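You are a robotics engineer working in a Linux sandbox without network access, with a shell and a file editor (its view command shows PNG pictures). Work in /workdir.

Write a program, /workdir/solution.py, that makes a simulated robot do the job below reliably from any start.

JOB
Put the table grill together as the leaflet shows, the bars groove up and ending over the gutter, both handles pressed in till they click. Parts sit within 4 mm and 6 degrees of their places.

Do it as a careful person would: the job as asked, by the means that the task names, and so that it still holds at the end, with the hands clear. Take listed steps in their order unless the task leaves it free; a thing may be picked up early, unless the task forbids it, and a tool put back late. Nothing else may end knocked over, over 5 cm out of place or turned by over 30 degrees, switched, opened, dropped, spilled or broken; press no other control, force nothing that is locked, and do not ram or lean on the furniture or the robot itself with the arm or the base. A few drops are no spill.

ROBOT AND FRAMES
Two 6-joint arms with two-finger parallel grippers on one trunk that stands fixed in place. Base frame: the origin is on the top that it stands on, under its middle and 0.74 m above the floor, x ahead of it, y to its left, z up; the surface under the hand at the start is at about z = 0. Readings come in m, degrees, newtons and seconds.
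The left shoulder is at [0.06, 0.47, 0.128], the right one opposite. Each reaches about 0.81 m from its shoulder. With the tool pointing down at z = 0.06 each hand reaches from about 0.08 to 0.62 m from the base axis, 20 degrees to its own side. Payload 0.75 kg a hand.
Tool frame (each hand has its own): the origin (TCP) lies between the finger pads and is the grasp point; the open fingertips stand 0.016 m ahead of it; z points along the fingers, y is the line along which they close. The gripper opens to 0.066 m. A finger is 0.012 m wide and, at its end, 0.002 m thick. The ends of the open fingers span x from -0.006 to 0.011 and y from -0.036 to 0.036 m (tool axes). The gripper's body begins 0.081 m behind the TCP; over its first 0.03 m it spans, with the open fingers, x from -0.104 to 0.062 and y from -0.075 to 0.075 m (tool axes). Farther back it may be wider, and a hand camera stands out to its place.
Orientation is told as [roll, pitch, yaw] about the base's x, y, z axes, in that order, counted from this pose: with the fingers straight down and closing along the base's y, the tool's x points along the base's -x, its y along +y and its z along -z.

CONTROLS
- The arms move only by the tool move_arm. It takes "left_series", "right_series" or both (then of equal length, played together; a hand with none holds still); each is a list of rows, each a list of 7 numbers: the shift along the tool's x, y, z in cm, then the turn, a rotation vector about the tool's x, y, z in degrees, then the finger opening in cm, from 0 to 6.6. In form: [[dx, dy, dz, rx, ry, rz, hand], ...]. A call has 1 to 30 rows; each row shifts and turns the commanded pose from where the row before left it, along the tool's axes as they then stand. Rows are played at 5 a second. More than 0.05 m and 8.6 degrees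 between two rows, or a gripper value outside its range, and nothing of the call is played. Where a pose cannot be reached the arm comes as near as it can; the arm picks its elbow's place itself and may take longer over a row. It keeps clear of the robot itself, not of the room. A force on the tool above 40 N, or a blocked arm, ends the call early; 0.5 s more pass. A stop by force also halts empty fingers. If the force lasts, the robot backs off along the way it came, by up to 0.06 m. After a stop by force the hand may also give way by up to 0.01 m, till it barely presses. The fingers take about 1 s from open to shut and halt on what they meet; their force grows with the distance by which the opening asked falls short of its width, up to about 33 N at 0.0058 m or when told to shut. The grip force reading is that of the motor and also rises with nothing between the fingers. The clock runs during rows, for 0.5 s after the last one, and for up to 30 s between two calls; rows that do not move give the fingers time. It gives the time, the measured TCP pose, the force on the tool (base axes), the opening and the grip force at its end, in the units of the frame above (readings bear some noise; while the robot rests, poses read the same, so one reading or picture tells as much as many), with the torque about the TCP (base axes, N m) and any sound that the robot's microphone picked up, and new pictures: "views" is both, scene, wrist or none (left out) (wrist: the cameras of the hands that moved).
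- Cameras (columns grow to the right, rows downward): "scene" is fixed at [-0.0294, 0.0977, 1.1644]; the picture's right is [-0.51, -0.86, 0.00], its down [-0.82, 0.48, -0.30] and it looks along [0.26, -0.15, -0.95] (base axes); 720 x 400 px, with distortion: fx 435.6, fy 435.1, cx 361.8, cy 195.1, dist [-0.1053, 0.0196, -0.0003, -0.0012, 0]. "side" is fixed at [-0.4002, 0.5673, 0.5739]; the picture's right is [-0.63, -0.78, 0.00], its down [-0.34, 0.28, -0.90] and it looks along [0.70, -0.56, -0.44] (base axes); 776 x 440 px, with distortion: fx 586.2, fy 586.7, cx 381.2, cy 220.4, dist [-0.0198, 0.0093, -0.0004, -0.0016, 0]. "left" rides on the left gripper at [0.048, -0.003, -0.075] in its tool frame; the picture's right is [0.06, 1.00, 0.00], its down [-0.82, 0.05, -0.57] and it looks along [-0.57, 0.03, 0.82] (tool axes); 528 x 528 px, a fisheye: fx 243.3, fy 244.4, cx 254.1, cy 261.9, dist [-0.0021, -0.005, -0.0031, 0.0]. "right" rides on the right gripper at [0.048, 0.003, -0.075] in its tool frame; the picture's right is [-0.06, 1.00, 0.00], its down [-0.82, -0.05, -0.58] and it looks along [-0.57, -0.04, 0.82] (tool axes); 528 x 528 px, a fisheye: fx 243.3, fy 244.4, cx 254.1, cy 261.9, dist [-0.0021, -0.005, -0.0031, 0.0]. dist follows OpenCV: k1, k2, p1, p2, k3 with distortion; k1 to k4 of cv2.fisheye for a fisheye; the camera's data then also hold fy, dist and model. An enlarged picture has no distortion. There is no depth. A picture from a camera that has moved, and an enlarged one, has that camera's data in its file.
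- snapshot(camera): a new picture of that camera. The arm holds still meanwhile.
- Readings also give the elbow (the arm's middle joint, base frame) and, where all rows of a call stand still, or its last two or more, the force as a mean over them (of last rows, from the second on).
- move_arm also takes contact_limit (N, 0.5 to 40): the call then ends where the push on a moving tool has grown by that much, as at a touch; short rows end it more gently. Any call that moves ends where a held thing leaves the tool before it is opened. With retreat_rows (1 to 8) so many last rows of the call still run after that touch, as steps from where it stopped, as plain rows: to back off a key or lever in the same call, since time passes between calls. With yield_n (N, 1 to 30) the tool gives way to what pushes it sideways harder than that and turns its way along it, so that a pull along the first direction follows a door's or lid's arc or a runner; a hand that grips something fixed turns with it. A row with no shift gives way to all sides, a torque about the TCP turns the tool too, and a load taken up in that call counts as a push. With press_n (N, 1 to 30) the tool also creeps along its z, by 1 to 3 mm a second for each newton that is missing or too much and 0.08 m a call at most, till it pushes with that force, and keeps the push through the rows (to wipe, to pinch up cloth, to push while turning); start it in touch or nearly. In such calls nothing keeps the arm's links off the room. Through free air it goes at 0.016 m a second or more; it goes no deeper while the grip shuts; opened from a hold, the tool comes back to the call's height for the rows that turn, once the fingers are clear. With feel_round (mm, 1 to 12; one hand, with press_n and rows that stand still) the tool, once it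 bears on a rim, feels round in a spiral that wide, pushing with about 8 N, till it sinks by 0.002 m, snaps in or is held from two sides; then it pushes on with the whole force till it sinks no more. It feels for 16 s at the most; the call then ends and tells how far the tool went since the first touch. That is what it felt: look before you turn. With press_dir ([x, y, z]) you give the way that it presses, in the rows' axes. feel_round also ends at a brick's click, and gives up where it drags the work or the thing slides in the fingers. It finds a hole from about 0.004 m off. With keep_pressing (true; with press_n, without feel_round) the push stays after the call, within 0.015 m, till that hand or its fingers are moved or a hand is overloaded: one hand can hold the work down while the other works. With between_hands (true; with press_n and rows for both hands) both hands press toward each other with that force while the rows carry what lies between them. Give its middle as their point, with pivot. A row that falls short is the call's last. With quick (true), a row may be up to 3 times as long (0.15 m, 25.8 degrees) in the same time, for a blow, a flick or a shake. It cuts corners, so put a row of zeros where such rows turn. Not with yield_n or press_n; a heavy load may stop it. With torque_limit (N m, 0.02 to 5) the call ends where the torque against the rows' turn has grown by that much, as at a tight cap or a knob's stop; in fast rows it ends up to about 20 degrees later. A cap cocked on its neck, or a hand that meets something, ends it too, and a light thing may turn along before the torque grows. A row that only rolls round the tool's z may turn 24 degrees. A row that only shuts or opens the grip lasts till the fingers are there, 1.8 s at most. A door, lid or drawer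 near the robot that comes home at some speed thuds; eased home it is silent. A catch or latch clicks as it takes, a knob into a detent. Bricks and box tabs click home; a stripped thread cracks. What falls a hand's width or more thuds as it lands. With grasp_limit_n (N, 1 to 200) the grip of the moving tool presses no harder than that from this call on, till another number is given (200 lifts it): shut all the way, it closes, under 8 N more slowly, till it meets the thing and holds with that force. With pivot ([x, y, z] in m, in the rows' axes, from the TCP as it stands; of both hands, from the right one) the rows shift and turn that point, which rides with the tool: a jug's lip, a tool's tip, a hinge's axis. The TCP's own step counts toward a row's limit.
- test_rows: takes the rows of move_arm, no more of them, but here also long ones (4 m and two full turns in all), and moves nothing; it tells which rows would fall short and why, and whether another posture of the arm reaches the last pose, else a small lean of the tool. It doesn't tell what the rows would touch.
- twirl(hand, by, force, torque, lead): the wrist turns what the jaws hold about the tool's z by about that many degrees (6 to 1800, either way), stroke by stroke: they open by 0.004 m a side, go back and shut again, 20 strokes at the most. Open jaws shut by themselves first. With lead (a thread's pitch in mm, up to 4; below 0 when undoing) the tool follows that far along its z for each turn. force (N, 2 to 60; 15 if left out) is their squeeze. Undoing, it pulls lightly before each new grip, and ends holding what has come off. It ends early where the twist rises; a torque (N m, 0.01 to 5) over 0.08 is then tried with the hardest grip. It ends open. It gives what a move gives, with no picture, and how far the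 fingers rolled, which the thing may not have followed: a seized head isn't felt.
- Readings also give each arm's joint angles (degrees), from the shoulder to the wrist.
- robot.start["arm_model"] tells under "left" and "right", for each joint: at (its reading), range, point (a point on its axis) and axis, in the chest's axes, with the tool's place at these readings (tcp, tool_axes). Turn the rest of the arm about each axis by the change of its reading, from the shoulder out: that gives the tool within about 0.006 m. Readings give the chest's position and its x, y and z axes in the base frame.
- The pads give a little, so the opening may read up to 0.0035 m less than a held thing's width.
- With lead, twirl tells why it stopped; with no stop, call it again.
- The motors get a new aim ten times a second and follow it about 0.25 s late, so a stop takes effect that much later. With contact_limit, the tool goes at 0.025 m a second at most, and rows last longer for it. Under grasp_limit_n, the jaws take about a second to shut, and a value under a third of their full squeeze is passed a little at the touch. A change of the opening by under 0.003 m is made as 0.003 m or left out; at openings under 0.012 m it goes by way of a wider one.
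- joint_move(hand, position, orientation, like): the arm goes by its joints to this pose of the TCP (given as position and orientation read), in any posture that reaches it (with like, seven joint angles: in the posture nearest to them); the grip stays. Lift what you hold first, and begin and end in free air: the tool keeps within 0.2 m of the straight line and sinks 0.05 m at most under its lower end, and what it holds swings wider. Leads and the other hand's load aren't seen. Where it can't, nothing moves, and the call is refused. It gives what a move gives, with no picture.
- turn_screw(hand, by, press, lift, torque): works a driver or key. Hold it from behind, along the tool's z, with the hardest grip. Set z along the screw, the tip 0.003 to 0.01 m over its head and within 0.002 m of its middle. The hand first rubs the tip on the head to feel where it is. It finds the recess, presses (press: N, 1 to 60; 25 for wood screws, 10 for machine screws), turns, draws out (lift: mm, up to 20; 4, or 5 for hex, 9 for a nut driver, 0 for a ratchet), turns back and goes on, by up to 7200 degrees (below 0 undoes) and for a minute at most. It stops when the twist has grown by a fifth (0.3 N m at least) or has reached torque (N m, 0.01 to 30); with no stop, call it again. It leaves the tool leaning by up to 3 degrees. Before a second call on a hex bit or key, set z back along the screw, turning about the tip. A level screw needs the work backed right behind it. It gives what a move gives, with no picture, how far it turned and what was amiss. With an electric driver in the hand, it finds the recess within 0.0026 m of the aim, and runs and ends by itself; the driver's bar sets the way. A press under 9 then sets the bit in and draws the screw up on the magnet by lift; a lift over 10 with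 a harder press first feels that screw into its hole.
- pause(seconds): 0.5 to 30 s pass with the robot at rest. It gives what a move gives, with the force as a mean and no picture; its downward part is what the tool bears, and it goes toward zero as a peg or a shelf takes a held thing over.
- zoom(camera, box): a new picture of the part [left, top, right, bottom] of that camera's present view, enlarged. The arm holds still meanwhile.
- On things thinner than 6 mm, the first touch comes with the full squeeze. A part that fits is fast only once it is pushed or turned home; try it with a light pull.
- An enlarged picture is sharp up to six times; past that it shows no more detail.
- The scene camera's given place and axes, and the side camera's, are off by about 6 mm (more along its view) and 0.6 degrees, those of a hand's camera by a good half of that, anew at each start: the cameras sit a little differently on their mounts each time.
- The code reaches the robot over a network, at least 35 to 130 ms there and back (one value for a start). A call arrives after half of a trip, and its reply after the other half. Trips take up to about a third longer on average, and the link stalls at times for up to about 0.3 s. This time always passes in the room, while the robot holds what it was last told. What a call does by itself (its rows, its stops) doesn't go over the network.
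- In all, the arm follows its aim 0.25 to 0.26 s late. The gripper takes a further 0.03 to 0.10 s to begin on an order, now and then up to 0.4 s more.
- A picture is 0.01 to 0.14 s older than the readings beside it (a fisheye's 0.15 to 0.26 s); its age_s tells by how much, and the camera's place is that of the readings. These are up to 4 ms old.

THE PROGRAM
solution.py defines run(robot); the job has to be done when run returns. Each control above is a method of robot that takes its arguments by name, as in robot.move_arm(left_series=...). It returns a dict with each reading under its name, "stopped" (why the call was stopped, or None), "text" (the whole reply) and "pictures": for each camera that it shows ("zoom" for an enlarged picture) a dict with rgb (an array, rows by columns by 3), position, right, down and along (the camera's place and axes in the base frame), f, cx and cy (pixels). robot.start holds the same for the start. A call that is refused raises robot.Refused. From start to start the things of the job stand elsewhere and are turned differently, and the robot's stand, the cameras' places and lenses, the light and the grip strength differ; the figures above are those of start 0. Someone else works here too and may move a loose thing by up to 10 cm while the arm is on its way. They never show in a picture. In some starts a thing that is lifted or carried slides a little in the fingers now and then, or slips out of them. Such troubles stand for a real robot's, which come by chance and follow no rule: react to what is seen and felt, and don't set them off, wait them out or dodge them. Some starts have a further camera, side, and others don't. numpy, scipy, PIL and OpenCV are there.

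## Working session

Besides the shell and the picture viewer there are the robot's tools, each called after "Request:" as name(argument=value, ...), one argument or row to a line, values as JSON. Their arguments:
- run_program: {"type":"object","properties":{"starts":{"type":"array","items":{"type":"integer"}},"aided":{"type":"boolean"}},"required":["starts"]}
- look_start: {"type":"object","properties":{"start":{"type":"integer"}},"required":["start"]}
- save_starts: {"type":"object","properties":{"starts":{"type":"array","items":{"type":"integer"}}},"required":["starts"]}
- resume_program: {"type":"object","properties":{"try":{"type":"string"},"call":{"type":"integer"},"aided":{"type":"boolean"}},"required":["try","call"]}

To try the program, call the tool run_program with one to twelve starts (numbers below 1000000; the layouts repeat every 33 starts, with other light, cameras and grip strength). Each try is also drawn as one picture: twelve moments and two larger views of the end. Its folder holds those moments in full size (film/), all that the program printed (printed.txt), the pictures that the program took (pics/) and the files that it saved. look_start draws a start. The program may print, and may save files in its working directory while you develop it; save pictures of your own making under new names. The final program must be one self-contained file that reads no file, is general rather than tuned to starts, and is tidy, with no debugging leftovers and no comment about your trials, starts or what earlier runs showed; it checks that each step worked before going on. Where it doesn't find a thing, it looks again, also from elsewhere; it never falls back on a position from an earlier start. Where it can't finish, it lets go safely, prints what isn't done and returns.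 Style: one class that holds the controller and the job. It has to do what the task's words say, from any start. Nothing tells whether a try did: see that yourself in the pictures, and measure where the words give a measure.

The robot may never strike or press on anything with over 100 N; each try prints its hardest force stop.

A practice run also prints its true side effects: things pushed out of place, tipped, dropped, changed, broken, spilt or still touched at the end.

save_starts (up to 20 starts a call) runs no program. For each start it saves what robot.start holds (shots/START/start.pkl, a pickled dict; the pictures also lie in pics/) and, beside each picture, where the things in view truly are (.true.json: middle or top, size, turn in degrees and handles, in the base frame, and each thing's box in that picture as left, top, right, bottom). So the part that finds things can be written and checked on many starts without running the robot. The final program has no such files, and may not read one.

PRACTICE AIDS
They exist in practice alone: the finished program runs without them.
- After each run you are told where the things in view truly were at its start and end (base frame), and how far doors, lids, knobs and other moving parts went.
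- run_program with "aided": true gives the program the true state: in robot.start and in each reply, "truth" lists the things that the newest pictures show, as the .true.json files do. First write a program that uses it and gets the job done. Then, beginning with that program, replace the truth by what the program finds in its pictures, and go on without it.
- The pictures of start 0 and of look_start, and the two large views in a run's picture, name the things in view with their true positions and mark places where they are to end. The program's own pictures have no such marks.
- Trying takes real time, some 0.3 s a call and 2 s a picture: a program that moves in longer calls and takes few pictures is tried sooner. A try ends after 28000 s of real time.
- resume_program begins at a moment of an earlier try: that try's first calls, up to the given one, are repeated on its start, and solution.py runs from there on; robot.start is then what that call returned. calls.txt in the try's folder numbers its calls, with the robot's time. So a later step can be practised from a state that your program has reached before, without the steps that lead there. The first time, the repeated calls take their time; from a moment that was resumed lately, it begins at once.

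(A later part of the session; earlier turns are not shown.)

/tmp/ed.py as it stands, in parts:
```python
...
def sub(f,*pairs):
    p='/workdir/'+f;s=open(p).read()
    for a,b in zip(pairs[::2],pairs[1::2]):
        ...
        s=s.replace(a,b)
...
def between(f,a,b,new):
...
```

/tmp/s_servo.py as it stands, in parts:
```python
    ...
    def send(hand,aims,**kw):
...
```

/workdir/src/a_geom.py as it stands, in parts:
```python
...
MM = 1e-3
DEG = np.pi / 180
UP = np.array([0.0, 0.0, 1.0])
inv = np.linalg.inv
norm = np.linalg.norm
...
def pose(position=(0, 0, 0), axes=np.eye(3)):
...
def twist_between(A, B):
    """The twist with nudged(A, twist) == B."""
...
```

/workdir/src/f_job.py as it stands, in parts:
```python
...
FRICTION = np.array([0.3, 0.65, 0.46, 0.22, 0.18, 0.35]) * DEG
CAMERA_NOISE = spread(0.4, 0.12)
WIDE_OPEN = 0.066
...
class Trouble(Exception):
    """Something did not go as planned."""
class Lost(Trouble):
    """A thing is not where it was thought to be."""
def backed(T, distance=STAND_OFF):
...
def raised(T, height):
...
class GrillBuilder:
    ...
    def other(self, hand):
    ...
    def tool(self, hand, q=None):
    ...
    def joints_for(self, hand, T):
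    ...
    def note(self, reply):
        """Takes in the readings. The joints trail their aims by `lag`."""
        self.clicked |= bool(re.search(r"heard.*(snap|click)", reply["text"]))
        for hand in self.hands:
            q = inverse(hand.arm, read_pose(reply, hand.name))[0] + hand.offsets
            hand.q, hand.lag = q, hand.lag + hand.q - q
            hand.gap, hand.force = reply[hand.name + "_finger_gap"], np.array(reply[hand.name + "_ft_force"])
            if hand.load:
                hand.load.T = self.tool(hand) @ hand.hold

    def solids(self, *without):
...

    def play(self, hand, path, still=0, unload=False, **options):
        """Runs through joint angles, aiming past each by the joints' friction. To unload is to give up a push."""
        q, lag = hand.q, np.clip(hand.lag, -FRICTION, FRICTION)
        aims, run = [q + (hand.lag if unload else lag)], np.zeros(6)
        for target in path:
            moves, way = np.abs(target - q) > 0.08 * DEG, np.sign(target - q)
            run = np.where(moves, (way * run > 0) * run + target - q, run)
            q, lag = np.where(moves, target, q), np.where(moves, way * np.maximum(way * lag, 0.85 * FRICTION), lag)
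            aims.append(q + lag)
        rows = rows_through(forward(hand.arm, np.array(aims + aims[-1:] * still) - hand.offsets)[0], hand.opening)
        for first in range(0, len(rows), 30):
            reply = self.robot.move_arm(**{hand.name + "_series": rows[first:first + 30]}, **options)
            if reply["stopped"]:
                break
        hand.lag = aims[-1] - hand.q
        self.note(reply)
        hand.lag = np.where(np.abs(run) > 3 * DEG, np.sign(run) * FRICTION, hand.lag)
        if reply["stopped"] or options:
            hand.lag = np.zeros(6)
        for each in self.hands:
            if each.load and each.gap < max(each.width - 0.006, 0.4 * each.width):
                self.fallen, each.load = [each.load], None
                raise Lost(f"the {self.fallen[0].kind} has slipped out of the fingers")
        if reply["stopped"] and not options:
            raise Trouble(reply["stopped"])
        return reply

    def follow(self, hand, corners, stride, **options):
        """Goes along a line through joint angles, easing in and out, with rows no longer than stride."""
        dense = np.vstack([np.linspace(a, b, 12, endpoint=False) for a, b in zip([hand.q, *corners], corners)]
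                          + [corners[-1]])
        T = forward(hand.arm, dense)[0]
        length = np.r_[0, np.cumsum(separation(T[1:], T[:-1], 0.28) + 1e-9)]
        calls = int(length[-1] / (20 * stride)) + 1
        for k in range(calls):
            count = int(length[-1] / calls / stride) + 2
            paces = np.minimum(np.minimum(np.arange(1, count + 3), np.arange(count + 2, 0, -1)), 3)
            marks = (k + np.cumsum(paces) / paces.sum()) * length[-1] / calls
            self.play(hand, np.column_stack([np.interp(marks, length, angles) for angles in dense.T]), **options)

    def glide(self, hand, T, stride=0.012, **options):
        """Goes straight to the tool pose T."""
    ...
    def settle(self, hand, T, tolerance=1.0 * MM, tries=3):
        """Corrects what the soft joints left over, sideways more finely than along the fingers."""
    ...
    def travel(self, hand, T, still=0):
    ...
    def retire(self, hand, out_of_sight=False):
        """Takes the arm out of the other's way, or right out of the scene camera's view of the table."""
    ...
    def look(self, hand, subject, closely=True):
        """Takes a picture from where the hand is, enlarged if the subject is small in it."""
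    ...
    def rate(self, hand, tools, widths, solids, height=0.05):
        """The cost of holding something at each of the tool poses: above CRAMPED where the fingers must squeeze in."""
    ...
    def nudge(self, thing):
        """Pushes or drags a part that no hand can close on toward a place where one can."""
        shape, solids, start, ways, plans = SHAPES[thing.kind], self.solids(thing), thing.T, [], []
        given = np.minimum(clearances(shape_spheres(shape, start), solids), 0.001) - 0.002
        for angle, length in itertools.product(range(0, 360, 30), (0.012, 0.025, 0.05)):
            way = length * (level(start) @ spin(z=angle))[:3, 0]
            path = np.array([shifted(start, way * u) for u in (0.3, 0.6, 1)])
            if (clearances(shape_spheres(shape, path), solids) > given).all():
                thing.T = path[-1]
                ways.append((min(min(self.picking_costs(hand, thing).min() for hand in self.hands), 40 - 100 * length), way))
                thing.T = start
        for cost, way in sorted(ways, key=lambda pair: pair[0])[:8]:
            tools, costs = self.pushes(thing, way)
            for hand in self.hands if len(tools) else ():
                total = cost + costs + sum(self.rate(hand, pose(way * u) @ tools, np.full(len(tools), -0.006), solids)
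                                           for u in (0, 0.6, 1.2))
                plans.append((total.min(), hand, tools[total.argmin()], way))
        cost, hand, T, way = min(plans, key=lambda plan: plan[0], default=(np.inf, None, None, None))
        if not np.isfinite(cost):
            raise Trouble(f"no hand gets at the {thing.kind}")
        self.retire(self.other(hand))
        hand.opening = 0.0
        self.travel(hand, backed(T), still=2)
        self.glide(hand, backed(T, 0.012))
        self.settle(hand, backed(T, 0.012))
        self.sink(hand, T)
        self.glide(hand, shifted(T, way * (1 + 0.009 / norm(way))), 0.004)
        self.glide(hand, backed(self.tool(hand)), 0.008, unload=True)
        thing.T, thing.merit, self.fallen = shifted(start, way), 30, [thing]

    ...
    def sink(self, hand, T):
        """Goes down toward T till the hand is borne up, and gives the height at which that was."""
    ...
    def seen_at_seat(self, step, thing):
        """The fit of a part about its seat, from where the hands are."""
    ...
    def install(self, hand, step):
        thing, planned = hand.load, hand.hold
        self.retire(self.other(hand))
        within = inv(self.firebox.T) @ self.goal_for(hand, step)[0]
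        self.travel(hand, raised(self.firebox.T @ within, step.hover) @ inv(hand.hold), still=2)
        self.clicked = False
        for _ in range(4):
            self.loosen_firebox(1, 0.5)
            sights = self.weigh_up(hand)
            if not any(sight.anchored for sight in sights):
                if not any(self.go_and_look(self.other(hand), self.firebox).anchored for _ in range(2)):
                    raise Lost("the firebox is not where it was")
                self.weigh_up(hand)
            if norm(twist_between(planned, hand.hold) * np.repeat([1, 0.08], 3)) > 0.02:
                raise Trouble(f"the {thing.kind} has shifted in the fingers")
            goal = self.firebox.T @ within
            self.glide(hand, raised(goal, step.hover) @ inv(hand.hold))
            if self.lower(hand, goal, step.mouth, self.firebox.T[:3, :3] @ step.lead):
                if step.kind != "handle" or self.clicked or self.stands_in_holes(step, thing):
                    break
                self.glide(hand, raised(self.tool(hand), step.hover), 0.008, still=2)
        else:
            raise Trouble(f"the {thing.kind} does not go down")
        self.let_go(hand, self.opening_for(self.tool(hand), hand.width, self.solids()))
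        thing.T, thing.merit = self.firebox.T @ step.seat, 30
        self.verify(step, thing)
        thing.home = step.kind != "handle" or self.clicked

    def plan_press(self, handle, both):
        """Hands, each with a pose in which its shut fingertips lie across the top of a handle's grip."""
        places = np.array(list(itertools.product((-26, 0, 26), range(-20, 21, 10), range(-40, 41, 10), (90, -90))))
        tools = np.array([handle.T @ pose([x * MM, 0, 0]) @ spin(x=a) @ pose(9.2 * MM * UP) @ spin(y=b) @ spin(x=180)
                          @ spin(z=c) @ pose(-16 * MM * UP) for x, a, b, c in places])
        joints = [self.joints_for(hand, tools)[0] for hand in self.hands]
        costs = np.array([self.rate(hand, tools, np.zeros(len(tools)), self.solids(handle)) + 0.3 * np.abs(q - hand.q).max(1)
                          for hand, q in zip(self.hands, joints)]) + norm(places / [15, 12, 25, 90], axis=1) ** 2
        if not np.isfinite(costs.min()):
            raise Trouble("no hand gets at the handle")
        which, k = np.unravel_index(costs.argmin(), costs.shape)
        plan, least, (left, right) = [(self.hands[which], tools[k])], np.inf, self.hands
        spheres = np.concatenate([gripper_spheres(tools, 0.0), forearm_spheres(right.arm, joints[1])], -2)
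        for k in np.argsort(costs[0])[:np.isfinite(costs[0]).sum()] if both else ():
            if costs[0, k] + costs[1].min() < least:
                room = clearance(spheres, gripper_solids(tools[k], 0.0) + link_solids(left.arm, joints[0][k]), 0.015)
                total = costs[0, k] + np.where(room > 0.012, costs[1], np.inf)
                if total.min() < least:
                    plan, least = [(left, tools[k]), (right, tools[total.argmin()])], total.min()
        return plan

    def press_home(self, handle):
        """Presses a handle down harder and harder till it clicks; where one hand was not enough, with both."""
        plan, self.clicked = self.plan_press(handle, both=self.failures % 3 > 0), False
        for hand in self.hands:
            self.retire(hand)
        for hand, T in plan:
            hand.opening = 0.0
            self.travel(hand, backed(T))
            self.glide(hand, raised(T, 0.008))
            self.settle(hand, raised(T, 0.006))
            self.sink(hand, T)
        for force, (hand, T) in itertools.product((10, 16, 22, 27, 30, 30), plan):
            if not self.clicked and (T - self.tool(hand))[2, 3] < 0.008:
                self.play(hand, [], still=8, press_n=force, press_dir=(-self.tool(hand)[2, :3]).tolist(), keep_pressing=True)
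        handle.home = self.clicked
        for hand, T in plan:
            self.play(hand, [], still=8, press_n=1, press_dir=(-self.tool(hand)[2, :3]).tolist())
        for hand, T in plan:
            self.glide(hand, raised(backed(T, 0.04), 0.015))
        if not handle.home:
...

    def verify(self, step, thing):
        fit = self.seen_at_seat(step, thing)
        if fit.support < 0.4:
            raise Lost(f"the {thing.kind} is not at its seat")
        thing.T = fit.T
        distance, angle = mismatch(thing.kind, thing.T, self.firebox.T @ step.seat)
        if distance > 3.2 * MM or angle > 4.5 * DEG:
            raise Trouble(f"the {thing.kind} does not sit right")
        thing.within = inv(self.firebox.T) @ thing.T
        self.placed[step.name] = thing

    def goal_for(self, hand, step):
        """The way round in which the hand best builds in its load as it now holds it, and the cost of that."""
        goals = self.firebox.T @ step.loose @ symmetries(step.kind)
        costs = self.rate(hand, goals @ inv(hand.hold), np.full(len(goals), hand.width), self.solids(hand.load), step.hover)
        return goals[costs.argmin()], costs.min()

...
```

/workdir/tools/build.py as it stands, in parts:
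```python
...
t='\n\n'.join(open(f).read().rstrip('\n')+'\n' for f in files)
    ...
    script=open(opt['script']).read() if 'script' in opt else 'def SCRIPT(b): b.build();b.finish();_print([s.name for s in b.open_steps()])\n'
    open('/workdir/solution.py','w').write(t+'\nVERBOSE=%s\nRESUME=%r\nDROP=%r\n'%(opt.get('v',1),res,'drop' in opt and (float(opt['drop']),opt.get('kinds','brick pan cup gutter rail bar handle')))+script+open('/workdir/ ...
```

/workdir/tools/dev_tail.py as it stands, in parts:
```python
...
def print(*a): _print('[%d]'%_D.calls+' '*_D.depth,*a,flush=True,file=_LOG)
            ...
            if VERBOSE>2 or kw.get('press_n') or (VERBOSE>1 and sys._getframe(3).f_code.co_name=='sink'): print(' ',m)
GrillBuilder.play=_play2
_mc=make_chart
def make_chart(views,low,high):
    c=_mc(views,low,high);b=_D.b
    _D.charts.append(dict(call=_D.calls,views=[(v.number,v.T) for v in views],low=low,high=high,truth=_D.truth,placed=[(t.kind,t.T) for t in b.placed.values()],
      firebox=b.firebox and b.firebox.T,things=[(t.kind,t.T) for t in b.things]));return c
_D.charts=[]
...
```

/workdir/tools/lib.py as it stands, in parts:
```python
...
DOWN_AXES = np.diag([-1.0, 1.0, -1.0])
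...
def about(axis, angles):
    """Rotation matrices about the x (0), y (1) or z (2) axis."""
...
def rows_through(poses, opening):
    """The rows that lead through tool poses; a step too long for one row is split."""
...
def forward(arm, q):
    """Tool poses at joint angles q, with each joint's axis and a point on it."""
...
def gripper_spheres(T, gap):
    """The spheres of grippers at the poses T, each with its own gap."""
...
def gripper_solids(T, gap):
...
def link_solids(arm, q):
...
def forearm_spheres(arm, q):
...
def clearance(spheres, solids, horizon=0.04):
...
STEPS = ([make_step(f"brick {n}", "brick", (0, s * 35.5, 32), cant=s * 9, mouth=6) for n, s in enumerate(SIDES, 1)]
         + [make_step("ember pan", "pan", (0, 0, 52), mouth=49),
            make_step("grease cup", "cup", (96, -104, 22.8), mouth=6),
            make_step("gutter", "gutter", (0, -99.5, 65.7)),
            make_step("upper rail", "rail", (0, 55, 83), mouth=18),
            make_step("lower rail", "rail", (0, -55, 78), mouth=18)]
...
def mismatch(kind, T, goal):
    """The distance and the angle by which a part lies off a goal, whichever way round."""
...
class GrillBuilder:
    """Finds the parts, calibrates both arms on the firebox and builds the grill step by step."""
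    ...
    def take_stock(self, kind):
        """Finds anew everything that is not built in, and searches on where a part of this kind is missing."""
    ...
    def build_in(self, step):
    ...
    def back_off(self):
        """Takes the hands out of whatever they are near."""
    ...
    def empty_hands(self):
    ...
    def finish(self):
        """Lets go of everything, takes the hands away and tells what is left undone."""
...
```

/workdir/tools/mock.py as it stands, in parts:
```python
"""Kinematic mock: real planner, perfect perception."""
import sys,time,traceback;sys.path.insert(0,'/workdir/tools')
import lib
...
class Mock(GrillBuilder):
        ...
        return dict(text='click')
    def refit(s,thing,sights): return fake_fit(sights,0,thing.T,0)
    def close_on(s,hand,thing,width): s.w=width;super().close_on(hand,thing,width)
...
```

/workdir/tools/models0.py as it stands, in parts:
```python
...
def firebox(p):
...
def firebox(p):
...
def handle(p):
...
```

```bash
cd /workdir && cp -r src src_032
cat > /tmp/e1.py <<'E'
import sys;sys.path.insert(0,'/workdir/tools')
from ed import *
F='src/f_job.py'
between(F,'    def play(self','    def follow(self','''    def send(self, hand, aims):
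        """Leads the joints' aims from the first of these through the others."""
        rows = rows_through(forward(hand.arm, np.array(aims) - hand.offsets)[0], hand.opening)
        for first in range(0, len(rows), 30):
            reply = self.robot.move_arm(**{hand.name + "_series": rows[first:first + 30]})
            if reply["stopped"]:
                break
        hand.lag = aims[-1] - hand.q
        self.note(reply)
        if reply["stopped"]:
            hand.lag = np.zeros(6)
        for each in self.hands:
            if each.load and each.gap < max(each.width - 0.006, 0.4 * each.width):
                self.fallen, each.load = [each.load], None
                raise Lost(f"the {self.fallen[0].kind} has slipped out of the fingers")
        if reply["stopped"]:
            raise Trouble(reply["stopped"])

    def play(self, hand, path, still=0, unload=False):
        """Runs through joint angles, aiming past each by the joints' friction. To unload is to give up a push."""
        q, lag = hand.q, np.clip(hand.lag, -FRICTION, FRICTION)
        aims, run = [q + (hand.lag if unload else lag)], np.zeros(6)
        for target in path:
            moves, way = np.abs(target - q) > 0.08 * DEG, np.sign(target - q)
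            run = np.where(moves, (way * run > 0) * run + target - q, run)
            q, lag = np.where(moves, target, q), np.where(moves, way * np.maximum(way * lag, 0.85 * FRICTION), lag)
            aims.append(q + lag)
        self.send(hand, aims + aims[-1:] * still)
        hand.lag = np.where(np.abs(run) > 3 * DEG, np.sign(run) * FRICTION, hand.lag)

    def bear_down(self, hand, force):
        """With the fingertips on something, aims the joints so far past it that they push straight down so hard."""
        T, axes, points = forward(hand.arm, hand.q)
        torques = np.cross(axes, T[:3, 3] + 16 * MM * T[:3, 2] - points) @ (hand.force - force * UP)
        self.send(hand, [hand.q + hand.lag + share * torques / STIFFNESS for share in (0, 0.4, 0.8, 0.8, 0.8, 0.8, 0.8)])

''')
sub(F,'CAMERA_NOISE = spread','STIFFNESS = np.array([100, 300, 220, 75, 100, 30])\nCAMERA_NOISE = spread',
'''            hand.gap, hand.force = reply[hand.name + "_finger_gap"], np.array(reply[hand.name + "_ft_force"])
''','''            hand.gap = reply[hand.name + "_finger_gap"]
            hand.force = np.array(reply.get(hand.name + "_mean force", reply[hand.name + "_ft_force"]))
''')
between(F,'    def plan_press(self','    def verify(self','''    def plan_press(self, handle, both):
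        """Hands, each with a pose in which its shut fingertips lie across the top of a handle's grip."""
        count, (left, right) = 3000, self.hands
        along, leans = self.rng.uniform(-0.03, 0.03, count), self.rng.normal(0, 0.4, (count, 3)) * [1, 1, 0]
        tools = np.tile(np.eye(4), (count, 1, 1))
        tools[:, :3, :3] = Rotation.from_rotvec(leans).as_matrix() @ about(2, self.rng.uniform(0, 2 * np.pi, count)) @ DOWN_AXES
        lower_corner = 5 * MM * np.clip(tools[:, 2:3, 0] / -0.4, -1, 1) * tools[:, :3, 0] + 16 * MM * tools[:, :3, 2]
        tools[:, :3, 3] = handle.T[:3, 3] + along[:, None] * handle.T[:3, 0] + 9.5 * MM * UP - lower_corner
        costs = np.array([self.rate(hand, tools, np.zeros(count), self.solids(handle)) for hand in self.hands])
        costs += (along / 0.02) ** 2 + (norm(leans, axis=1) / 0.3) ** 2 + 6 * (tools[:, :3, 0] @ handle.T[:3, 0]) ** 2
        if not np.isfinite(costs.min()):
            raise Trouble("no hand gets at the handle")
        palms = backed(tools, 0.09)[:, :3, 3]
        apart = (cdist(palms, palms) > 0.12) & (np.abs(along[:, None] - along) > 0.025)
        pairs = np.where(apart & both, costs[0][:, None] + costs[1], np.inf)
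        for i in np.argsort(pairs.min(1))[:min(np.isfinite(pairs.min(1)).sum(), 150)]:
            options = np.argsort(pairs[i])[:min(np.isfinite(pairs[i]).sum(), 80)]
            q = self.joints_for(right, tools[options])[0]
            spheres = np.concatenate([gripper_spheres(tools[options], 0.0), forearm_spheres(right.arm, q)], -2)
            room = clearance(spheres, gripper_solids(tools[i], 0.0) + link_solids(left.arm, self.joints_for(left, tools[i])[0]))
            if room.max() > 0.012:
                return [(left, tools[i]), (right, tools[options[np.argmax(room > 0.012)]])]
        which, k = np.unravel_index(costs.argmin(), costs.shape)
        return [(self.hands[which], tools[k])]

    def press_home(self, handle):
        """Presses a handle down harder and harder till it clicks; where one hand was not enough, with both."""
        plan, self.clicked = self.plan_press(handle, both=self.failures % 3 > 0), False
        for hand in self.hands:
            self.retire(hand)
        for hand, T in plan:
            hand.opening = 0.0
            self.travel(hand, backed(T))
            self.glide(hand, raised(T, 0.008))
            self.settle(hand, raised(T, 0.006))
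            self.sink(hand, T)
        try:
            for force, (hand, T) in itertools.product((10, 15, 20, 25, 30, 33, 35, 35), plan):
                if not self.clicked and norm((T - self.tool(hand))[:3, 3]) < 0.012:
                    self.bear_down(hand, force)
        finally:
            handle.home = self.clicked
            for hand, T in plan:
                self.follow(hand, [hand.q], 0.01, still=2, unload=True)
        for hand, T in plan:
            self.glide(hand, raised(backed(T, 0.04), 0.015))
        if not handle.home:
            raise Trouble("the handle does not click")

''')
sub(F,'self.follow(hand, [hand.q], 0.01, still=2, unload=True)','self.play(hand, [hand.q], still=2, unload=True)')
E
python3 /tmp/e1.py; head -30 src/a_geom.py
```

```text
import collections
import contextlib
import functools
import itertools
import re
from types import SimpleNamespace as Record

import cv2
import numpy as np
from scipy.linalg import block_diag
from scipy.spatial import ConvexHull
from scipy.spatial.transform import Rotation

MM = 1e-3
DEG = np.pi / 180
UP = np.array([0.0, 0.0, 1.0])
inv = np.linalg.inv
norm = np.linalg.norm


# ---------------------------------------------------------------- poses

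def turn(vector):
    """Rotation matrix of a rotation vector."""
    return cv2.Rodrigues(np.asarray(vector, float))[0]


def turn_of(matrix):
    """Rotation vector of a rotation matrix."""
    return Rotation.from_matrix(matrix).as_rotvec()
```

```bash
cd /workdir && python3 - <<'E'
import sys;sys.path.insert(0,'/workdir/tools')
from ed import *
sub('src/a_geom.py','from scipy.spatial import ConvexHull\n','from scipy.spatial import ConvexHull\nfrom scipy.spatial.distance import cdist\n')
sub('tools/mock.py',"    def refit(s,","    def bear_down(s,h,f): s.clicked=True\n    def refit(s,")
sub('tools/dev_tail.py',"GrillBuilder.play=_play2","""GrillBuilder.play=_play2
_bd=GrillBuilder.bear_down
def _bd2(s,h,f):
    T=sys._getframe(1).f_locals['T'];_bd(s,h,f);A=s.firebox.T[:3,:3].T;t=twist_between(T,s.tool(h))
    print('  bear',h.name,f,'at',A@t[:3]*1000,A@t[3:]/DEG,'F',A@h.force,'lag',h.lag/DEG,'lean %.0f'%np.degrees(np.arccos(-T[2,2])))
GrillBuilder.bear_down=_bd2""")
E
python3 tools/build.py && time OMP_NUM_THREADS=1 python3 /tmp/n2.py
```

```text
0: l27 r41 2s | l32 r37 1s
1: l23 r47 1s | l24 r44 2s
2: l25 r50 1s | l19 r44 2s
3: l17 r65 3s | l22 r51 2s
4: l12 r56 2s | l30 r36 1s
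5: l31 r40 1s | r6 1s
6: l5 1s | l25 r43 1s
7: l20 r42 2s | l16 r48 1s
8: l17 r56 1s | l33 r40 1s
9: l28 r50 1s | l24 r44 2s
10: l26 r41 2s | l14 r54 1s
11: l27 r40 1s | l43 r35 1s
12: l26 r41 2s | l14 r54 1s
13: l25 r56 1s | l37 r33 2s
14: l15 r56 1s | l42 r33 1s
15: l27 r40 1s | l50 r33 1s
16: l15 r56 1s | l41 r30 1s
17: l13 r51 1s | l25 r55 1s
18: l33 r35 1s | l16 r47 2s
19: l23 r52 1s | l11 r59 1s
real	0m30.022s
user	0m52.597s
sys	0m3.168s
```

```bash
cd /workdir && cat > /tmp/sc2.py <<'E'
def SCRIPT(b):
    b.take_stock('handle')
    for n,st in enumerate(STEPS[-2:]):
        for k in range(3):
            try:
                b.back_off();b.failures=0
                if st.name not in b.placed: b.build_in(st)
                b.back_off();b.failures=n+k
                if not b.placed[st.name].home: b.press_home(b.placed[st.name])
                break
            except Trouble as e:
                print('RESULT',e)
                if isinstance(e,Lost): b.back_off();b.empty_hands();b.take_stock('handle')
    b.finish()
E
python3 tools/build.py dev v=2 script=/tmp/sc2.py
```

```text
(no output)
```

Request:
run_program(
  starts=[1,3],
  aided=true,
)

```text
start 1: the program ran to its end; ended at 357 s after 178 calls; force stops 0; side effects: none; picture: runs/033_start1/film.png
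truly, at the start (base frame, m): grill firebox middle [0.311, 0.049, 0.051], turned 178.0 degrees; fire brick middle [0.188, -0.161, 0.01], turned -10.0 degrees; fire brick middle [0.416, -0.264, 0.01], turned -91.0 degrees; ember pan middle [0.256, -0.384, 0.01], turned 78.0 degrees; grease cup middle [0.592, -0.317, 0.017], turned -88.0 degrees; grease gutter middle [0.516, -0.212, 0.009], turned -89.0 degrees; notched rail middle [0.442, 0.314, 0.015], turned -90.0 degrees; notched rail middle [0.51, 0.3, 0.02], turned -90.0 degrees; grooved grill bar middle [0.315, 0.395, 0.019], turned -90.0 degrees; grooved grill bar middle [0.315, 0.357, 0.019], turned -90.0 degrees; grooved grill bar middle [0.315, 0.319, 0.019], turned -90.0 degrees; grooved grill bar middle [0.615, 0.361, 0.009], turned 16.0 degrees; grooved grill bar middle [0.315, 0.243, 0.019], turned -90.0 degrees; grooved grill bar middle [0.315, 0.205, 0.019], turned -90.0 degrees; wooden grill handle middle [0.525, 0.043, 0.04], turned -90.0 degrees; wooden grill handle middle [0.536, 0.103, 0.007], turned -154.0 degrees
truly, at the end (base frame, m): grill firebox middle [0.311, 0.049, 0.051], turned 178.0 degrees; fire brick middle [0.188, -0.161, 0.01], turned -10.0 degrees; fire brick middle [0.416, -0.264, 0.01], turned -91.0 degrees; ember pan middle [0.256, -0.384, 0.01], turned 78.0 degrees; grease cup middle [0.592, -0.317, 0.017], turned -88.0 degrees; grease gutter middle [0.516, -0.212, 0.009], turned -89.0 degrees; notched rail middle [0.442, 0.314, 0.015], turned -90.0 degrees; notched rail middle [0.51, 0.3, 0.02], turned -90.0 degrees; grooved grill bar middle [0.315, 0.395, 0.019], turned -90.0 degrees; grooved grill bar middle [0.315, 0.357, 0.019], turned -90.0 degrees; grooved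 grill bar middle [0.315, 0.319, 0.019], turned -90.0 degrees; grooved grill bar middle [0.615, 0.361, 0.009], turned 16.0 degrees; grooved grill bar middle [0.315, 0.243, 0.019], turned -90.0 degrees; grooved grill bar middle [0.315, 0.205, 0.019], turned -90.0 degrees; wooden grill handle middle [0.444, 0.022, 0.104], turned -2.0 degrees; wooden grill handle middle [0.176, 0.031, 0.104], turned 179.0 degrees

start 3: the program ran to its end; ended at 369 s after 187 calls; force stops 0; side effects: none; picture: runs/033_start3/film.png
truly, at the start (base frame, m): grill firebox middle [0.2, 0.061, 0.051], turned -97.0 degrees; fire brick middle [0.299, -0.15, 0.01], turned 1.0 degrees; fire brick middle [0.317, -0.253, 0.01], turned 9.0 degrees; ember pan middle [0.313, -0.42, 0.01], turned 20.0 degrees; grease cup middle [0.589, -0.034, 0.017], turned 95.0 degrees; grease gutter middle [0.495, -0.168, 0.009], turned -108.0 degrees; notched rail middle [0.438, 0.342, 0.015], turned -89.0 degrees; notched rail middle [0.51, 0.35, 0.02], turned -90.0 degrees; grooved grill bar middle [0.315, 0.445, 0.019], turned -90.0 degrees; grooved grill bar middle [0.326, 0.569, 0.009], turned -89.0 degrees; grooved grill bar middle [0.315, 0.369, 0.019], turned -90.0 degrees; grooved grill bar middle [0.315, 0.331, 0.019], turned -90.0 degrees; grooved grill bar middle [0.315, 0.293, 0.019], turned -90.0 degrees; grooved grill bar middle [0.315, 0.255, 0.019], turned -90.0 degrees; wooden grill handle middle [0.384, 0.135, 0.007], turned -170.0 degrees; wooden grill handle middle [0.568, 0.202, 0.007], turned 167.0 degrees
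truly, at the end (base frame, m): grill firebox middle [0.2, 0.061, 0.051], turned -97.0 degrees; fire brick middle [0.299, -0.15, 0.01], turned 1.0 degrees; fire brick middle [0.317, -0.253, 0.01], turned 9.0 degrees; ember pan middle [0.313, -0.42, 0.01], turned 20.0 degrees; grease cup middle [0.589, -0.034, 0.017], turned 95.0 degrees; grease gutter middle [0.495, -0.168, 0.009], turned -108.0 degrees; notched rail middle [0.438, 0.342, 0.015], turned -89.0 degrees; notched rail middle [0.51, 0.35, 0.02], turned -90.0 degrees; grooved grill bar middle [0.315, 0.445, 0.019], turned -90.0 degrees; grooved grill bar middle [0.326, 0.569, 0.009], turned -89.0 degrees; grooved grill bar middle [0.315, 0.369, 0.019], turned -90.0 degrees; grooved grill bar middle [0.315, 0.331, 0.019], turned -90.0 degrees; grooved grill bar middle [0.315, 0.293, 0.019], turned -90.0 degrees; grooved grill bar middle [0.315, 0.255, 0.019], turned -90.0 degrees; wooden grill handle middle [0.238, 0.192, 0.104], turned 83.0 degrees; wooden grill handle middle [0.207, -0.074, 0.104], turned 83.0 degrees
```

```bash
cd /workdir; grep -h -E "bear|press_home|TEXT|RESULT|TROUBLE|sink" runs/033_start1/dev.txt runs/033_start3/dev.txt | cut -c1-190
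```

```text
[82]  sink left 0.4
[91] press_home handle
[97]  sink left -0.5
[98]    bear left 10 at [-0.6 -0.3 -0.9] [ 0.2  0.4 -0.2] F [-1.9  1.9  5.5] lag [-0.4  0.6  0.5  0.1  0.4 -0. ] lean 18
[99]    bear left 15 at [ 0.8 -0.9 -1.3] [ 0.2  0.2 -0.2] F [ 0.  -1.  10.8] lag [-0.3  1.6  0.7  0.3  0.5  0. ] lean 18
[100]    bear left 20 at [ 0.2 -1.1 -1.5] [ 0.1  0.4 -0.4] F [-0.7  1.3 16.5] lag [-0.2  2.5  1.4  0.3  0.9 -0.2] lean 18
[101]    TEXT ['heard: snap']
[101]    bear left 25 at [ 0.5 -0.3 -2.7] [ 0.1  0.3 -0.3] F [-1.   1.2 20. ] lag [-0.2  3.1  2.   0.3  1.1 -0.1] lean 18
[141]  sink left 0.9
[151] press_home handle
[160]  sink left -0.9
[165]  sink right -2.1
[166]    bear left 10 at [-0.9 -1.5 -1.6] [-0.1  0.3 -0.2] F [-0.4 -0.9  8.3] lag [-0.3  1.   0.6  0.   0.1  0. ] lean 17
[167]    bear right 10 at [  7.2   2.6 -10.3] [1.2 0.  0.9] F [2.2 0.6 4.9] lag [-0.6  0.7  0.3  0.3  0.4  0.1] lean 46
[168]    bear left 15 at [-1.7 -1.5 -1.8] [-0.1  0.5 -0.1] F [-0.6  0.1 12.8] lag [-0.1  1.5  1.   0.1  0.4  0.2] lean 17
[169]    bear left 20 at [-1.7 -1.6 -1.9] [-0.1  0.5 -0.2] F [-0.9  0.3 18.3] lag [-0.1  2.   1.5  0.4  0.5  0. ] lean 17
[170]    TEXT ['heard: snap']
[170]    bear left 25 at [-1.1 -1.2 -2.3] [-0.1  0.4 -0.1] F [-0.2  2.6 22.4] lag [0.2 2.4 2.  0.6 0.6 0.2] lean 17
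[81]  sink left 1.0
[91] press_home handle
[97]  sink left -0.6
[98]    bear left 10 at [ 1.2  1.3 -0.9] [ 0.4 -0.4 -0.1] F [0.7 1.4 8.8] lag [-0.1  0.7  0.7 -0.1  0.2  0.1] lean 3
[99]    bear left 15 at [ 1.4  1.6 -0.9] [ 0.6 -0.6 -0.2] F [ 0.8  0.7 13.2] lag [-0.1  1.2  0.8 -0.   0.4 -0. ] lean 3
[100]    bear left 20 at [ 1.3  1.5 -1. ] [ 0.6 -0.6 -0.2] F [-0.  -0.3 16.9] lag [-0.1  1.5  1.1 -0.   0.3 -0. ] lean 3
[101]    TEXT ['heard: snap']
[101]    bear left 25 at [ 0.2  0.3 -1.5] [ 0.4 -0.3 -0.2] F [-0.4 -0.2 23.2] lag [-0.1  1.9  1.6  0.   0.  -0. ] lean 3
[153]  sink right 1.1
[163] press_home handle
[171]  sink left 0.4
[176]  sink right 3.1
[177]    TEXT ['heard: snap']
[177]    bear left 10 at [ 0.3  1.4 -0.6] [ 0.4 -0.3  0.1] F [-0.  -0.1 10. ] lag [-0.1  1.2  0.4 -0.3  0.3 -0. ] lean 20
```

```bash
cd /workdir
cat > /tmp/e2.py <<'E'
import sys;sys.path.insert(0,'/workdir/tools')
from ed import *
F='src/f_job.py'
sub('src/a_geom.py','from scipy.spatial.distance import cdist\n','')
between(F,'    def plan_press(self','    def goal_for(self','''    def plan_press(self, handle):
        """A hand, and a pose in which its shut fingertips lie across the top of a handle's grip."""
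        count = 1500
        along, leans = self.rng.uniform(-0.012, 0.012, count), self.rng.normal(0, 0.15, (count, 3)) * [1, 1, 0]
        axes = Rotation.from_rotvec(leans).as_matrix() @ about(2, self.rng.uniform(0, 2 * np.pi, count)) @ DOWN_AXES
        tips = handle.T[:3, 3] + along[:, None] * handle.T[:3, 0] + 9.2 * MM * UP
        tools = pose(tips - 16 * MM * axes[..., 2], axes)
        costs = np.array([self.rate(hand, tools, np.zeros(count), self.solids(handle)) for hand in self.hands])
        costs += (along / 0.012) ** 2 + (norm(leans, axis=1) / 0.15) ** 2 + 8 * (axes[..., 0] @ handle.T[:3, 0]) ** 2
        costs += min(self.failures, 3) * self.rng.random((2, 1))
        if not np.isfinite(costs.min()):
            raise Trouble("no hand gets at the handle")
        which, k = np.unravel_index(costs.argmin(), costs.shape)
        return self.hands[which], tools[k]

    def press_home(self, handle):
        """Presses a handle straight down, harder and harder till it clicks."""
        (hand, T), self.clicked = self.plan_press(handle), False
        self.retire(self.other(hand))
        hand.opening = 0.0
        self.travel(hand, backed(T), still=2)
        self.look(hand, handle, closely=False)
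        self.glide(hand, raised(T, 0.008))
        self.settle(hand, raised(T, 0.006))
        try:
            self.sink(hand, T)
            for force in (12, 18, 24, 29, 33, 35, 36, 36):
                if not self.clicked and norm((T - self.tool(hand))[:3, 3]) < 0.009:
                    self.bear_down(hand, force)
        finally:
            handle.home = self.clicked
        self.play(hand, [hand.q], still=2, unload=True)
        self.glide(hand, backed(self.tool(hand)))
        if not handle.home:
            raise Trouble("the handle does not click")

    def verify(self, step, thing):
        """Makes sure that a part just let go sits at its seat."""
        fit = self.seen_at_seat(step, thing)
        if not (step.kind == "handle" and self.clicked):
            if fit.support < 0.4:
                raise Lost(f"the {thing.kind} is not at its seat")
            thing.T = fit.T
        if not self.register(step, thing):
            raise Trouble(f"the {thing.kind} does not sit right")
        thing.home |= self.clicked

    def register(self, step, thing):
        """Counts a part as built in for this step if it lies at the step's seat, and tells whether it does."""
        distance, angle = mismatch(thing.kind, thing.T, self.firebox.T @ step.seat)
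        if distance < 3.2 * MM and angle < 4.5 * DEG:
            thing.within, thing.home = inv(self.firebox.T) @ thing.T, step.kind != "handle"
            self.placed[step.name] = thing
        return step.name in self.placed

''')
sub(F,'''        self.verify(step, thing)
        thing.home = step.kind != "handle" or self.clicked
''','''        self.verify(step, thing)
''','''        self.travel(hand, backed(T), still=2)
        self.look(hand, handle, closely=False)
''','''        self.travel(hand, backed(T), still=2)
''')
E
python3 /tmp/e2.py; sed -n 30,75p src/a_geom.py; grep -n "np.tile(np.eye(4)" src/*.py
```

```text
    return Rotation.from_matrix(matrix).as_rotvec()


def pose(position=(0, 0, 0), axes=np.eye(3)):
    T = np.eye(4)
    T[:3, :3], T[:3, 3] = axes, position
    return T


def spin(x=0.0, y=0.0, z=0.0):
    """Pose that only turns, by a rotation vector in degrees."""
    return pose(axes=turn(np.array([x, y, z]) * DEG))


def apply(T, points):
    return points @ T[:3, :3].T + T[:3, 3]


def nudged(T, twist):
    """T shifted by twist[:3] and turned about its own origin by twist[3:], both in outer axes."""
    return pose(T[:3, 3] + twist[:3], turn(twist[3:]) @ T[:3, :3])


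def twist_between(A, B):
    """The twist with nudged(A, twist) == B."""
    return np.r_[B[:3, 3] - A[:3, 3], turn_of(B[:3, :3] @ A[:3, :3].T)]


def shifted(T, shift):
    return pose(T[:3, 3] + shift, T[:3, :3])


def level(T):
    """The upright pose on the table under T whose x points the same way."""
    return pose([T[0, 3], T[1, 3], 0], turn(UP * np.arctan2(T[1, 0], T[0, 0])))


def spread(shift_mm, turn_deg, axes=np.eye(3)):
    """Covariance of a twist from its deviations along the given axes."""
    deviations = np.r_[np.ones(3) * shift_mm * MM, np.ones(3) * turn_deg * DEG]
    B = np.kron(np.eye(2), axes)
    return B @ np.diag(deviations ** 2) @ B.T


def lever(arm):
    """Matrix that carries a twist from one point to the point `arm` away from it."""
src/f_job.py:299:        cameras = np.tile(np.eye(4), (count, 1, 1))
src/f_job.py:551:        parts = np.tile(np.eye(4), (count, 1, 1))
src/f_job.py:673:        tools = np.tile(np.eye(4), (count, 1, 1))
src/f_job.py:879:        spots = np.tile(np.eye(4), (count, 1, 1))
```

```bash
cd /workdir && sed -n 75,334p src/a_geom.py
```

```text
    """Matrix that carries a twist from one point to the point `arm` away from it."""
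    L = np.eye(6)
    L[:3, 3:] = np.cross(np.eye(3), arm).T
    return L


# ---------------------------------------------------------------- shapes (given in mm)

def box(x, y, z):
    return np.array(list(itertools.product(x, y, z)), float)


def prism(outline, axis, ends):
    return np.array([np.insert(np.asarray(p, float), axis, e) for p in outline for e in ends])


def circle(centre, radius, sides=20):
    angles = np.arange(sides) * 2 * np.pi / sides
    return np.column_stack([np.cos(angles), np.sin(angles)]) * radius + centre


def tray(x, y, z, wall, floor):
    """Open box with half-lengths x and y."""
    rise = (z[0] + floor, z[1])
    return ([box((-x, x), (-y, y), (z[0], rise[0]))]
            + [box((s * x, s * (x - wall)), (wall - y, y - wall), rise) for s in (-1, 1)]
            + [box((-x, x), (s * y, s * (y - wall)), rise) for s in (-1, 1)])


def depth_inside(shape, points):
    """How deep each point lies in the shape; negative outside."""
    heights = points @ shape.planes[:, :3].T + shape.planes[:, 3]
    return -np.maximum.reduceat(heights, shape.first, axis=-1).min(-1)


def make_shape(solids, rings=(), step=10.0, rounding=0.0):
    """Union of convex solids, with its edges cut into short pieces. Rings are drawn on its upward faces."""
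    planes, first, pieces = [], [], []

    def add_edge(a, b, one, other):
        count = max(1, round(norm(b - a) / (step * MM)))
        for k in range(count):
            pieces.append([a + (b - a) * (k + 0.5) / count, (b - a) / count / 2, one, other])

    for corners in solids:
        hull = ConvexHull(corners * MM)
        first.append(sum(map(len, planes)))
        planes.append(np.unique(hull.equations.round(7), axis=0))
        for face, neighbours in enumerate(hull.neighbors):
            for k, other in enumerate(neighbours):
                normals = hull.equations[[face, other], :3]
                if face < other and normals[0] @ normals[1] < 0.9999:
                    add_edge(*hull.points[np.delete(hull.simplices[face], k)], *normals)
    shape = Record(planes=np.vstack(planes), first=np.array(first), corners=np.vstack(solids) * MM,
                   solids=[corners * MM for corners in solids], rounding=rounding * MM)
    mid, half, one, other = np.array(pieces).transpose(1, 0, 2)
    across = np.cross(half / norm(half, axis=1)[:, None], one)
    angles = (np.arange(24) + 0.5) * np.pi / 12
    around = mid + 0.2 * MM * (np.cos(angles)[:, None, None] * one + np.sin(angles)[:, None, None] * across)
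    filled = (depth_inside(shape, around) > 0).sum(0)
    smooth = (one * other).sum(1) > 0.9
    real = (filled < 21) & ((filled != 12) | smooth)
    real &= ~np.triu(norm(mid[:, None] - mid, axis=2) < 0.3 * MM, 1).any(0)
    pieces = [piece for piece, keep in zip(pieces, real) if keep]
    for centre, radius, height in rings:
        outline = np.insert(circle(centre, radius, 12 if radius > 8 else 8), 2, height, axis=1) * MM
        middle = outline.mean(0)
        for a, b in zip(outline, np.roll(outline, 1, 0)):
            bulge = radius * MM / norm((a + b) / 2 - middle)
            pieces.append([middle + ((a + b) / 2 - middle) * (1 + 2 * bulge) / 3, (b - a) / 2, UP, UP])
    shape.mid, shape.half, shape.one, shape.other = np.array(pieces).transpose(1, 0, 2)
    bend = (shape.one * shape.other).sum(1)
    shape.smooth = (bend > 0.9) & (bend < 0.9999)
    shape.low, shape.high = shape.corners.min(0), shape.corners.max(0)
    return shape


def hidden_by(shape, eye, points):
    """Which points the shape hides from the eye (all in the shape's frame)."""
    hidden = np.zeros(len(points), bool)
    rays = points - eye
    with np.errstate(divide="ignore", invalid="ignore"):
        a, b = (shape.low - eye) / rays, (shape.high - eye) / rays
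        enter, leave = np.minimum(a, b).max(1), np.maximum(a, b).min(1)
        near = np.flatnonzero((enter < leave) & (enter < 1) & (leave > 0))
        height = shape.planes[:, :3] @ eye + shape.planes[:, 3] + 0.15 * MM
        slope = rays[near] @ shape.planes[:, :3].T
        cross = -height / slope
    if len(near):
        enter = np.maximum.reduceat(np.where(slope < 0, cross, 0), shape.first, axis=1)
        leave = np.minimum.reduceat(np.where(slope >= 0, cross, 1), shape.first, axis=1)
        hidden[near] = ((enter > 0) & (enter < np.minimum(leave, 1))).any(1)
    return hidden


# ---------------------------------------------------------------- pictures

def make_view(picture):
    """A picture, slightly smoothed, with its camera's nominal pose and lens."""
    u, _, vt = np.linalg.svd(np.column_stack([picture["right"], picture["down"], picture["along"]]))
    rgb = np.asarray(picture["rgb"], np.float32)
    return Record(image=cv2.GaussianBlur(rgb + 16, (0, 0), 0.6),
                  T=pose(picture["position"], u @ vt), f=np.array([picture["f"], picture.get("fy", picture["f"])]),
                  centre=np.array([picture["cx"], picture["cy"]]), dist=picture.get("dist"),
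                  fisheye=picture.get("model") == "fisheye", size=np.array(rgb.shape[1::-1]))


def project(view, points):
    """Pixels of points given in the camera's frame."""
    xy, z = points[..., :2], points[..., 2:]
    if view.fisheye:
        r = norm(xy, axis=-1, keepdims=True) + 1e-12
        angle = np.minimum(np.arctan2(r, z), 1.6)
        xy = xy / r * angle * np.polyval([*view.dist[::-1], 1], angle ** 2)
    else:
        xy = xy / np.maximum(z, 1e-3)
        if view.dist is not None:
            k1, k2, p1, p2, k3 = view.dist
            xy = np.clip(xy, -1.5, 1.5)
            r2 = (xy ** 2).sum(-1, keepdims=True)
            slant = np.array([p2, p1])
            xy = xy * (np.polyval([k3, k2, k1, 1], r2) + 2 * (xy @ slant)[..., None]) + slant * r2
    return xy * view.f + view.centre


def in_view(view, pixels, margin=4):
    inside = ((pixels > margin) & (pixels < view.size - 1 - margin)).all(-1)
    if view.fisheye:
        inside &= norm(pixels - view.centre, axis=-1) < view.size[0] / 2 - margin
    return inside


def sample(image, pixels):
    pixels = pixels.astype(np.float32)
    return cv2.remap(image, pixels[..., 0], pixels[..., 1], cv2.INTER_LINEAR, borderMode=cv2.BORDER_REPLICATE)


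def visible_edges(view, camera, shape, T, blockers=()):
    """Indices of the shape's edge pieces that the camera sees; blockers are further (shape, pose) pairs."""
    eye = apply(inv(T), camera[:3, 3])
    rays = eye - shape.mid
    facing = (rays * shape.one).sum(1) > 0, (rays * shape.other).sum(1) > 0
    seen = np.where(shape.smooth, facing[0] ^ facing[1], facing[0] | facing[1])
    seen &= in_view(view, project(view, apply(inv(camera) @ T, shape.mid)))
    index = np.flatnonzero(seen)
    for blocker, B in [(shape, T), *blockers]:
        into = inv(B) @ T
        ends = np.vstack([shape.mid[index] + k * shape.half[index] for k in (-0.7, 0.7)])
        hidden = hidden_by(blocker, apply(into, eye), apply(into, ends))
        index = index[~hidden.reshape(2, -1).any(0)]
    return index


def edge_motion(view, camera, mid, half, origin):
    """Where model pieces lie in the picture, and how they move across it with a twist of the model about origin."""
    into = inv(camera)
    centre = project(view, apply(into, mid))
    along = (project(view, apply(into, mid + half)) - project(view, apply(into, mid - half))) / 2
    length = norm(along, axis=1) + 1e-9
    normal = along[:, ::-1] * [1, -1] / length[:, None]
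    push = np.column_stack([((project(view, apply(into, mid + e * 1e-5)) - centre) * normal).sum(1)
                            for e in np.eye(3)]) / 1e-5
    return centre, along, normal, np.hstack([push, np.cross(mid - origin, push)]), np.minimum(length / 4, 1)


def measure_edges(view, camera, mid, half, origin, covariance, most=5):
    """Offsets and strengths of picture edges across each model piece, as far out as the pose's covariance asks."""
    centre, along, normal, jacobian, weight = edge_motion(view, camera, mid, half, origin)
    reach = np.clip(3 * np.sqrt(((jacobian @ covariance) * jacobian).sum(1)) + 2.5, 0, 70)
    steps = np.arange(-int(reach.max()) - 3, int(reach.max()) + 4)
    line = centre[:, None] + normal[:, None] * steps[:, None]
    profile = np.mean([sample(view.image, line + k * along[:, None]) for k in np.linspace(-0.8, 0.8, 7)], axis=0)
    rise = (profile[:, 2:] - profile[:, :-2]) / 2
    slope, contrast = norm(rise, axis=2), norm(rise / profile[:, 1:-1], axis=2)[:, 1:-1]
    before, here, after = slope[:, :-2], slope[:, 1:-1], slope[:, 2:]
    offsets = steps[2:-2] + 0.5 * (after - before) / np.maximum(2 * here - before - after, 1e-6)
    peak = (here >= before) & (here > after) & (np.abs(offsets) < reach[:, None]) & in_view(view, line[:, 2:-2], 2)
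    strength = np.where(peak, contrast ** 2 / (contrast ** 2 + 0.03 ** 2), 0)
    order = np.argsort(-np.where(peak, contrast * np.exp(-(offsets / reach[:, None]) ** 2), 0), axis=1)[:, :most]
    strength = np.take_along_axis(strength, order, 1)
    offsets = np.where(strength > 0, np.take_along_axis(offsets, order, 1), 0)
    return Record(jacobian=jacobian, offsets=offsets, strength=strength, weight=weight)


def agree(found, twists, blur):
    """For each twist and piece: how well a found edge lies under the piece, and that edge's offset."""
    miss = found.offsets - (twists @ found.jacobian.T)[..., None]
    fit = found.strength * np.exp(-0.5 * (miss / blur) ** 2)
    return fit.max(-1), (fit * found.offsets).sum(-1) / (fit.sum(-1) + 1e-12)


def solve_edges(found, mean, covariance, search, tries, rng):
    """The twist that lays most pieces on found edges, under a Gaussian prior; and its information matrix."""
    J, prior = found.jacobian, inv(covariance)
    width = max(np.sqrt(((J @ search) * J).sum(1).mean()), 0.8)
    twists = rng.multivariate_normal(np.zeros(len(mean)), search, 8 * tries, method="cholesky")
    twists[0] = 0
    blurs = np.geomspace(np.clip(width / 3, 0.9, 6), 0.7, 9)
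    for k, blur in enumerate(blurs):
        fit, target = agree(found, twists, blur)
        merit = 0.6 * fit @ found.weight - 0.5 * (((twists - mean) @ prior) * (twists - mean)).sum(1)
        keep = np.argsort(-merit)[:tries if k < 6 else 4]
        trust = 0.6 * found.weight * fit[keep] / (fit[keep] + 0.3) / blur ** 2
        information = (trust[:, None] * J.T) @ J
        twists = np.linalg.solve(information + prior, ((trust * target[keep]) @ J + prior @ mean)[..., None])[..., 0]
    return twists[0], information[0]


def seen_pieces(sight, shape, T):
    """Middles and half-lengths, in outer axes, of the shape's edge pieces that a sight takes in."""
    index = visible_edges(sight.view, sight.camera, shape, T, sight.blockers)
    mid, half, one, other = (v[index] for v in (shape.mid, shape.half, shape.one, shape.other))
    if shape.rounding:
        rays = apply(inv(T), sight.camera[:3, 3]) - mid
        outline = (((rays * one).sum(1) > 0) ^ ((rays * other).sum(1) > 0))[:, None]
        out = np.where(outline, np.cross(rays, half), one + other)
        out *= np.sign((out * (one + other)).sum(1, keepdims=True)) / norm(out, axis=1, keepdims=True)
        mid = mid + shape.rounding * (out - one - other)
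    return apply(T, mid), half @ T[:3, :3].T


def fit_pose(sights, shape, T, covariance, tries=48):
    """Fits the shape's pose to sights, starting from T with this covariance.

    A sight holds a view, its camera's pose, the doubt in that pose (or None) and what blocks the view. Gives the
    pose, what the pictures tell about it, and the share of the pieces that lie on edges: in all, in each sight, and
    (as firmness) in the direction of shift where it is least.
    """
    rng, blocks = np.random.default_rng(0), [covariance]
    mixes = np.tile(np.eye(6, 6 + 6 * sum(sight.doubt is not None for sight in sights)), (len(sights), 1, 1))
    for sight, mix in zip(sights, mixes):
        if sight.doubt is not None:
            mix[:, 6 * len(blocks):6 * len(blocks) + 6] = np.eye(6)
            from_camera = lever((T - sight.camera)[:3, 3])
            blocks.append(from_camera @ sight.doubt @ from_camera.T)
    prior = search = block_diag(*blocks)
    state = np.zeros(len(prior))
    result = Record(T=T, information=np.zeros((6, 6)), support=0.0, each=np.zeros(len(sights)), count=0, firmness=0.0)
    for count in (tries, max(tries // 2, 1), 1):
        batches = []
        for number, (sight, mix) in enumerate(zip(sights, mixes)):
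            apparent = nudged(T, mix @ state)
            mid, half = seen_pieces(sight, shape, apparent)
            if len(mid):
                batch = measure_edges(sight.view, sight.camera, mid, half, apparent[:3, 3], mix @ search @ mix.T)
                batch.jacobian, batch.sight = batch.jacobian @ mix, np.full(len(mid), number)
                batches.append(batch)
        if not batches:
            return result
        found = Record(**{name: np.concatenate([getattr(b, name) for b in batches]) for name in vars(batches[0])})
        change, information = solve_edges(found, -state, prior, search, count, rng)
        state, search = state + change, inv(inv(prior) + information / 30)
        fit = agree(found, change, 0.9)[0]
        held, every = (np.bincount(found.sight, w, len(sights)) for w in (fit * found.weight, found.weight))
        push = found.jacobian[:, :2] / (norm(found.jacobian[:, :3], axis=1)[:, None] + 1e-9)
        shares = np.linalg.solve((push.T * found.weight) @ push + 0.5 * np.eye(2), (push.T * fit * found.weight) @ push)
        result = Record(T=nudged(T, state[:6]), information=information[:6, :6], count=every.sum(),
                        support=held.sum() / (every.sum() + 1e-9), each=(held + 1.5) / (every + 3),
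                        firmness=np.linalg.eigvals(shares).real.min())
    return result
```

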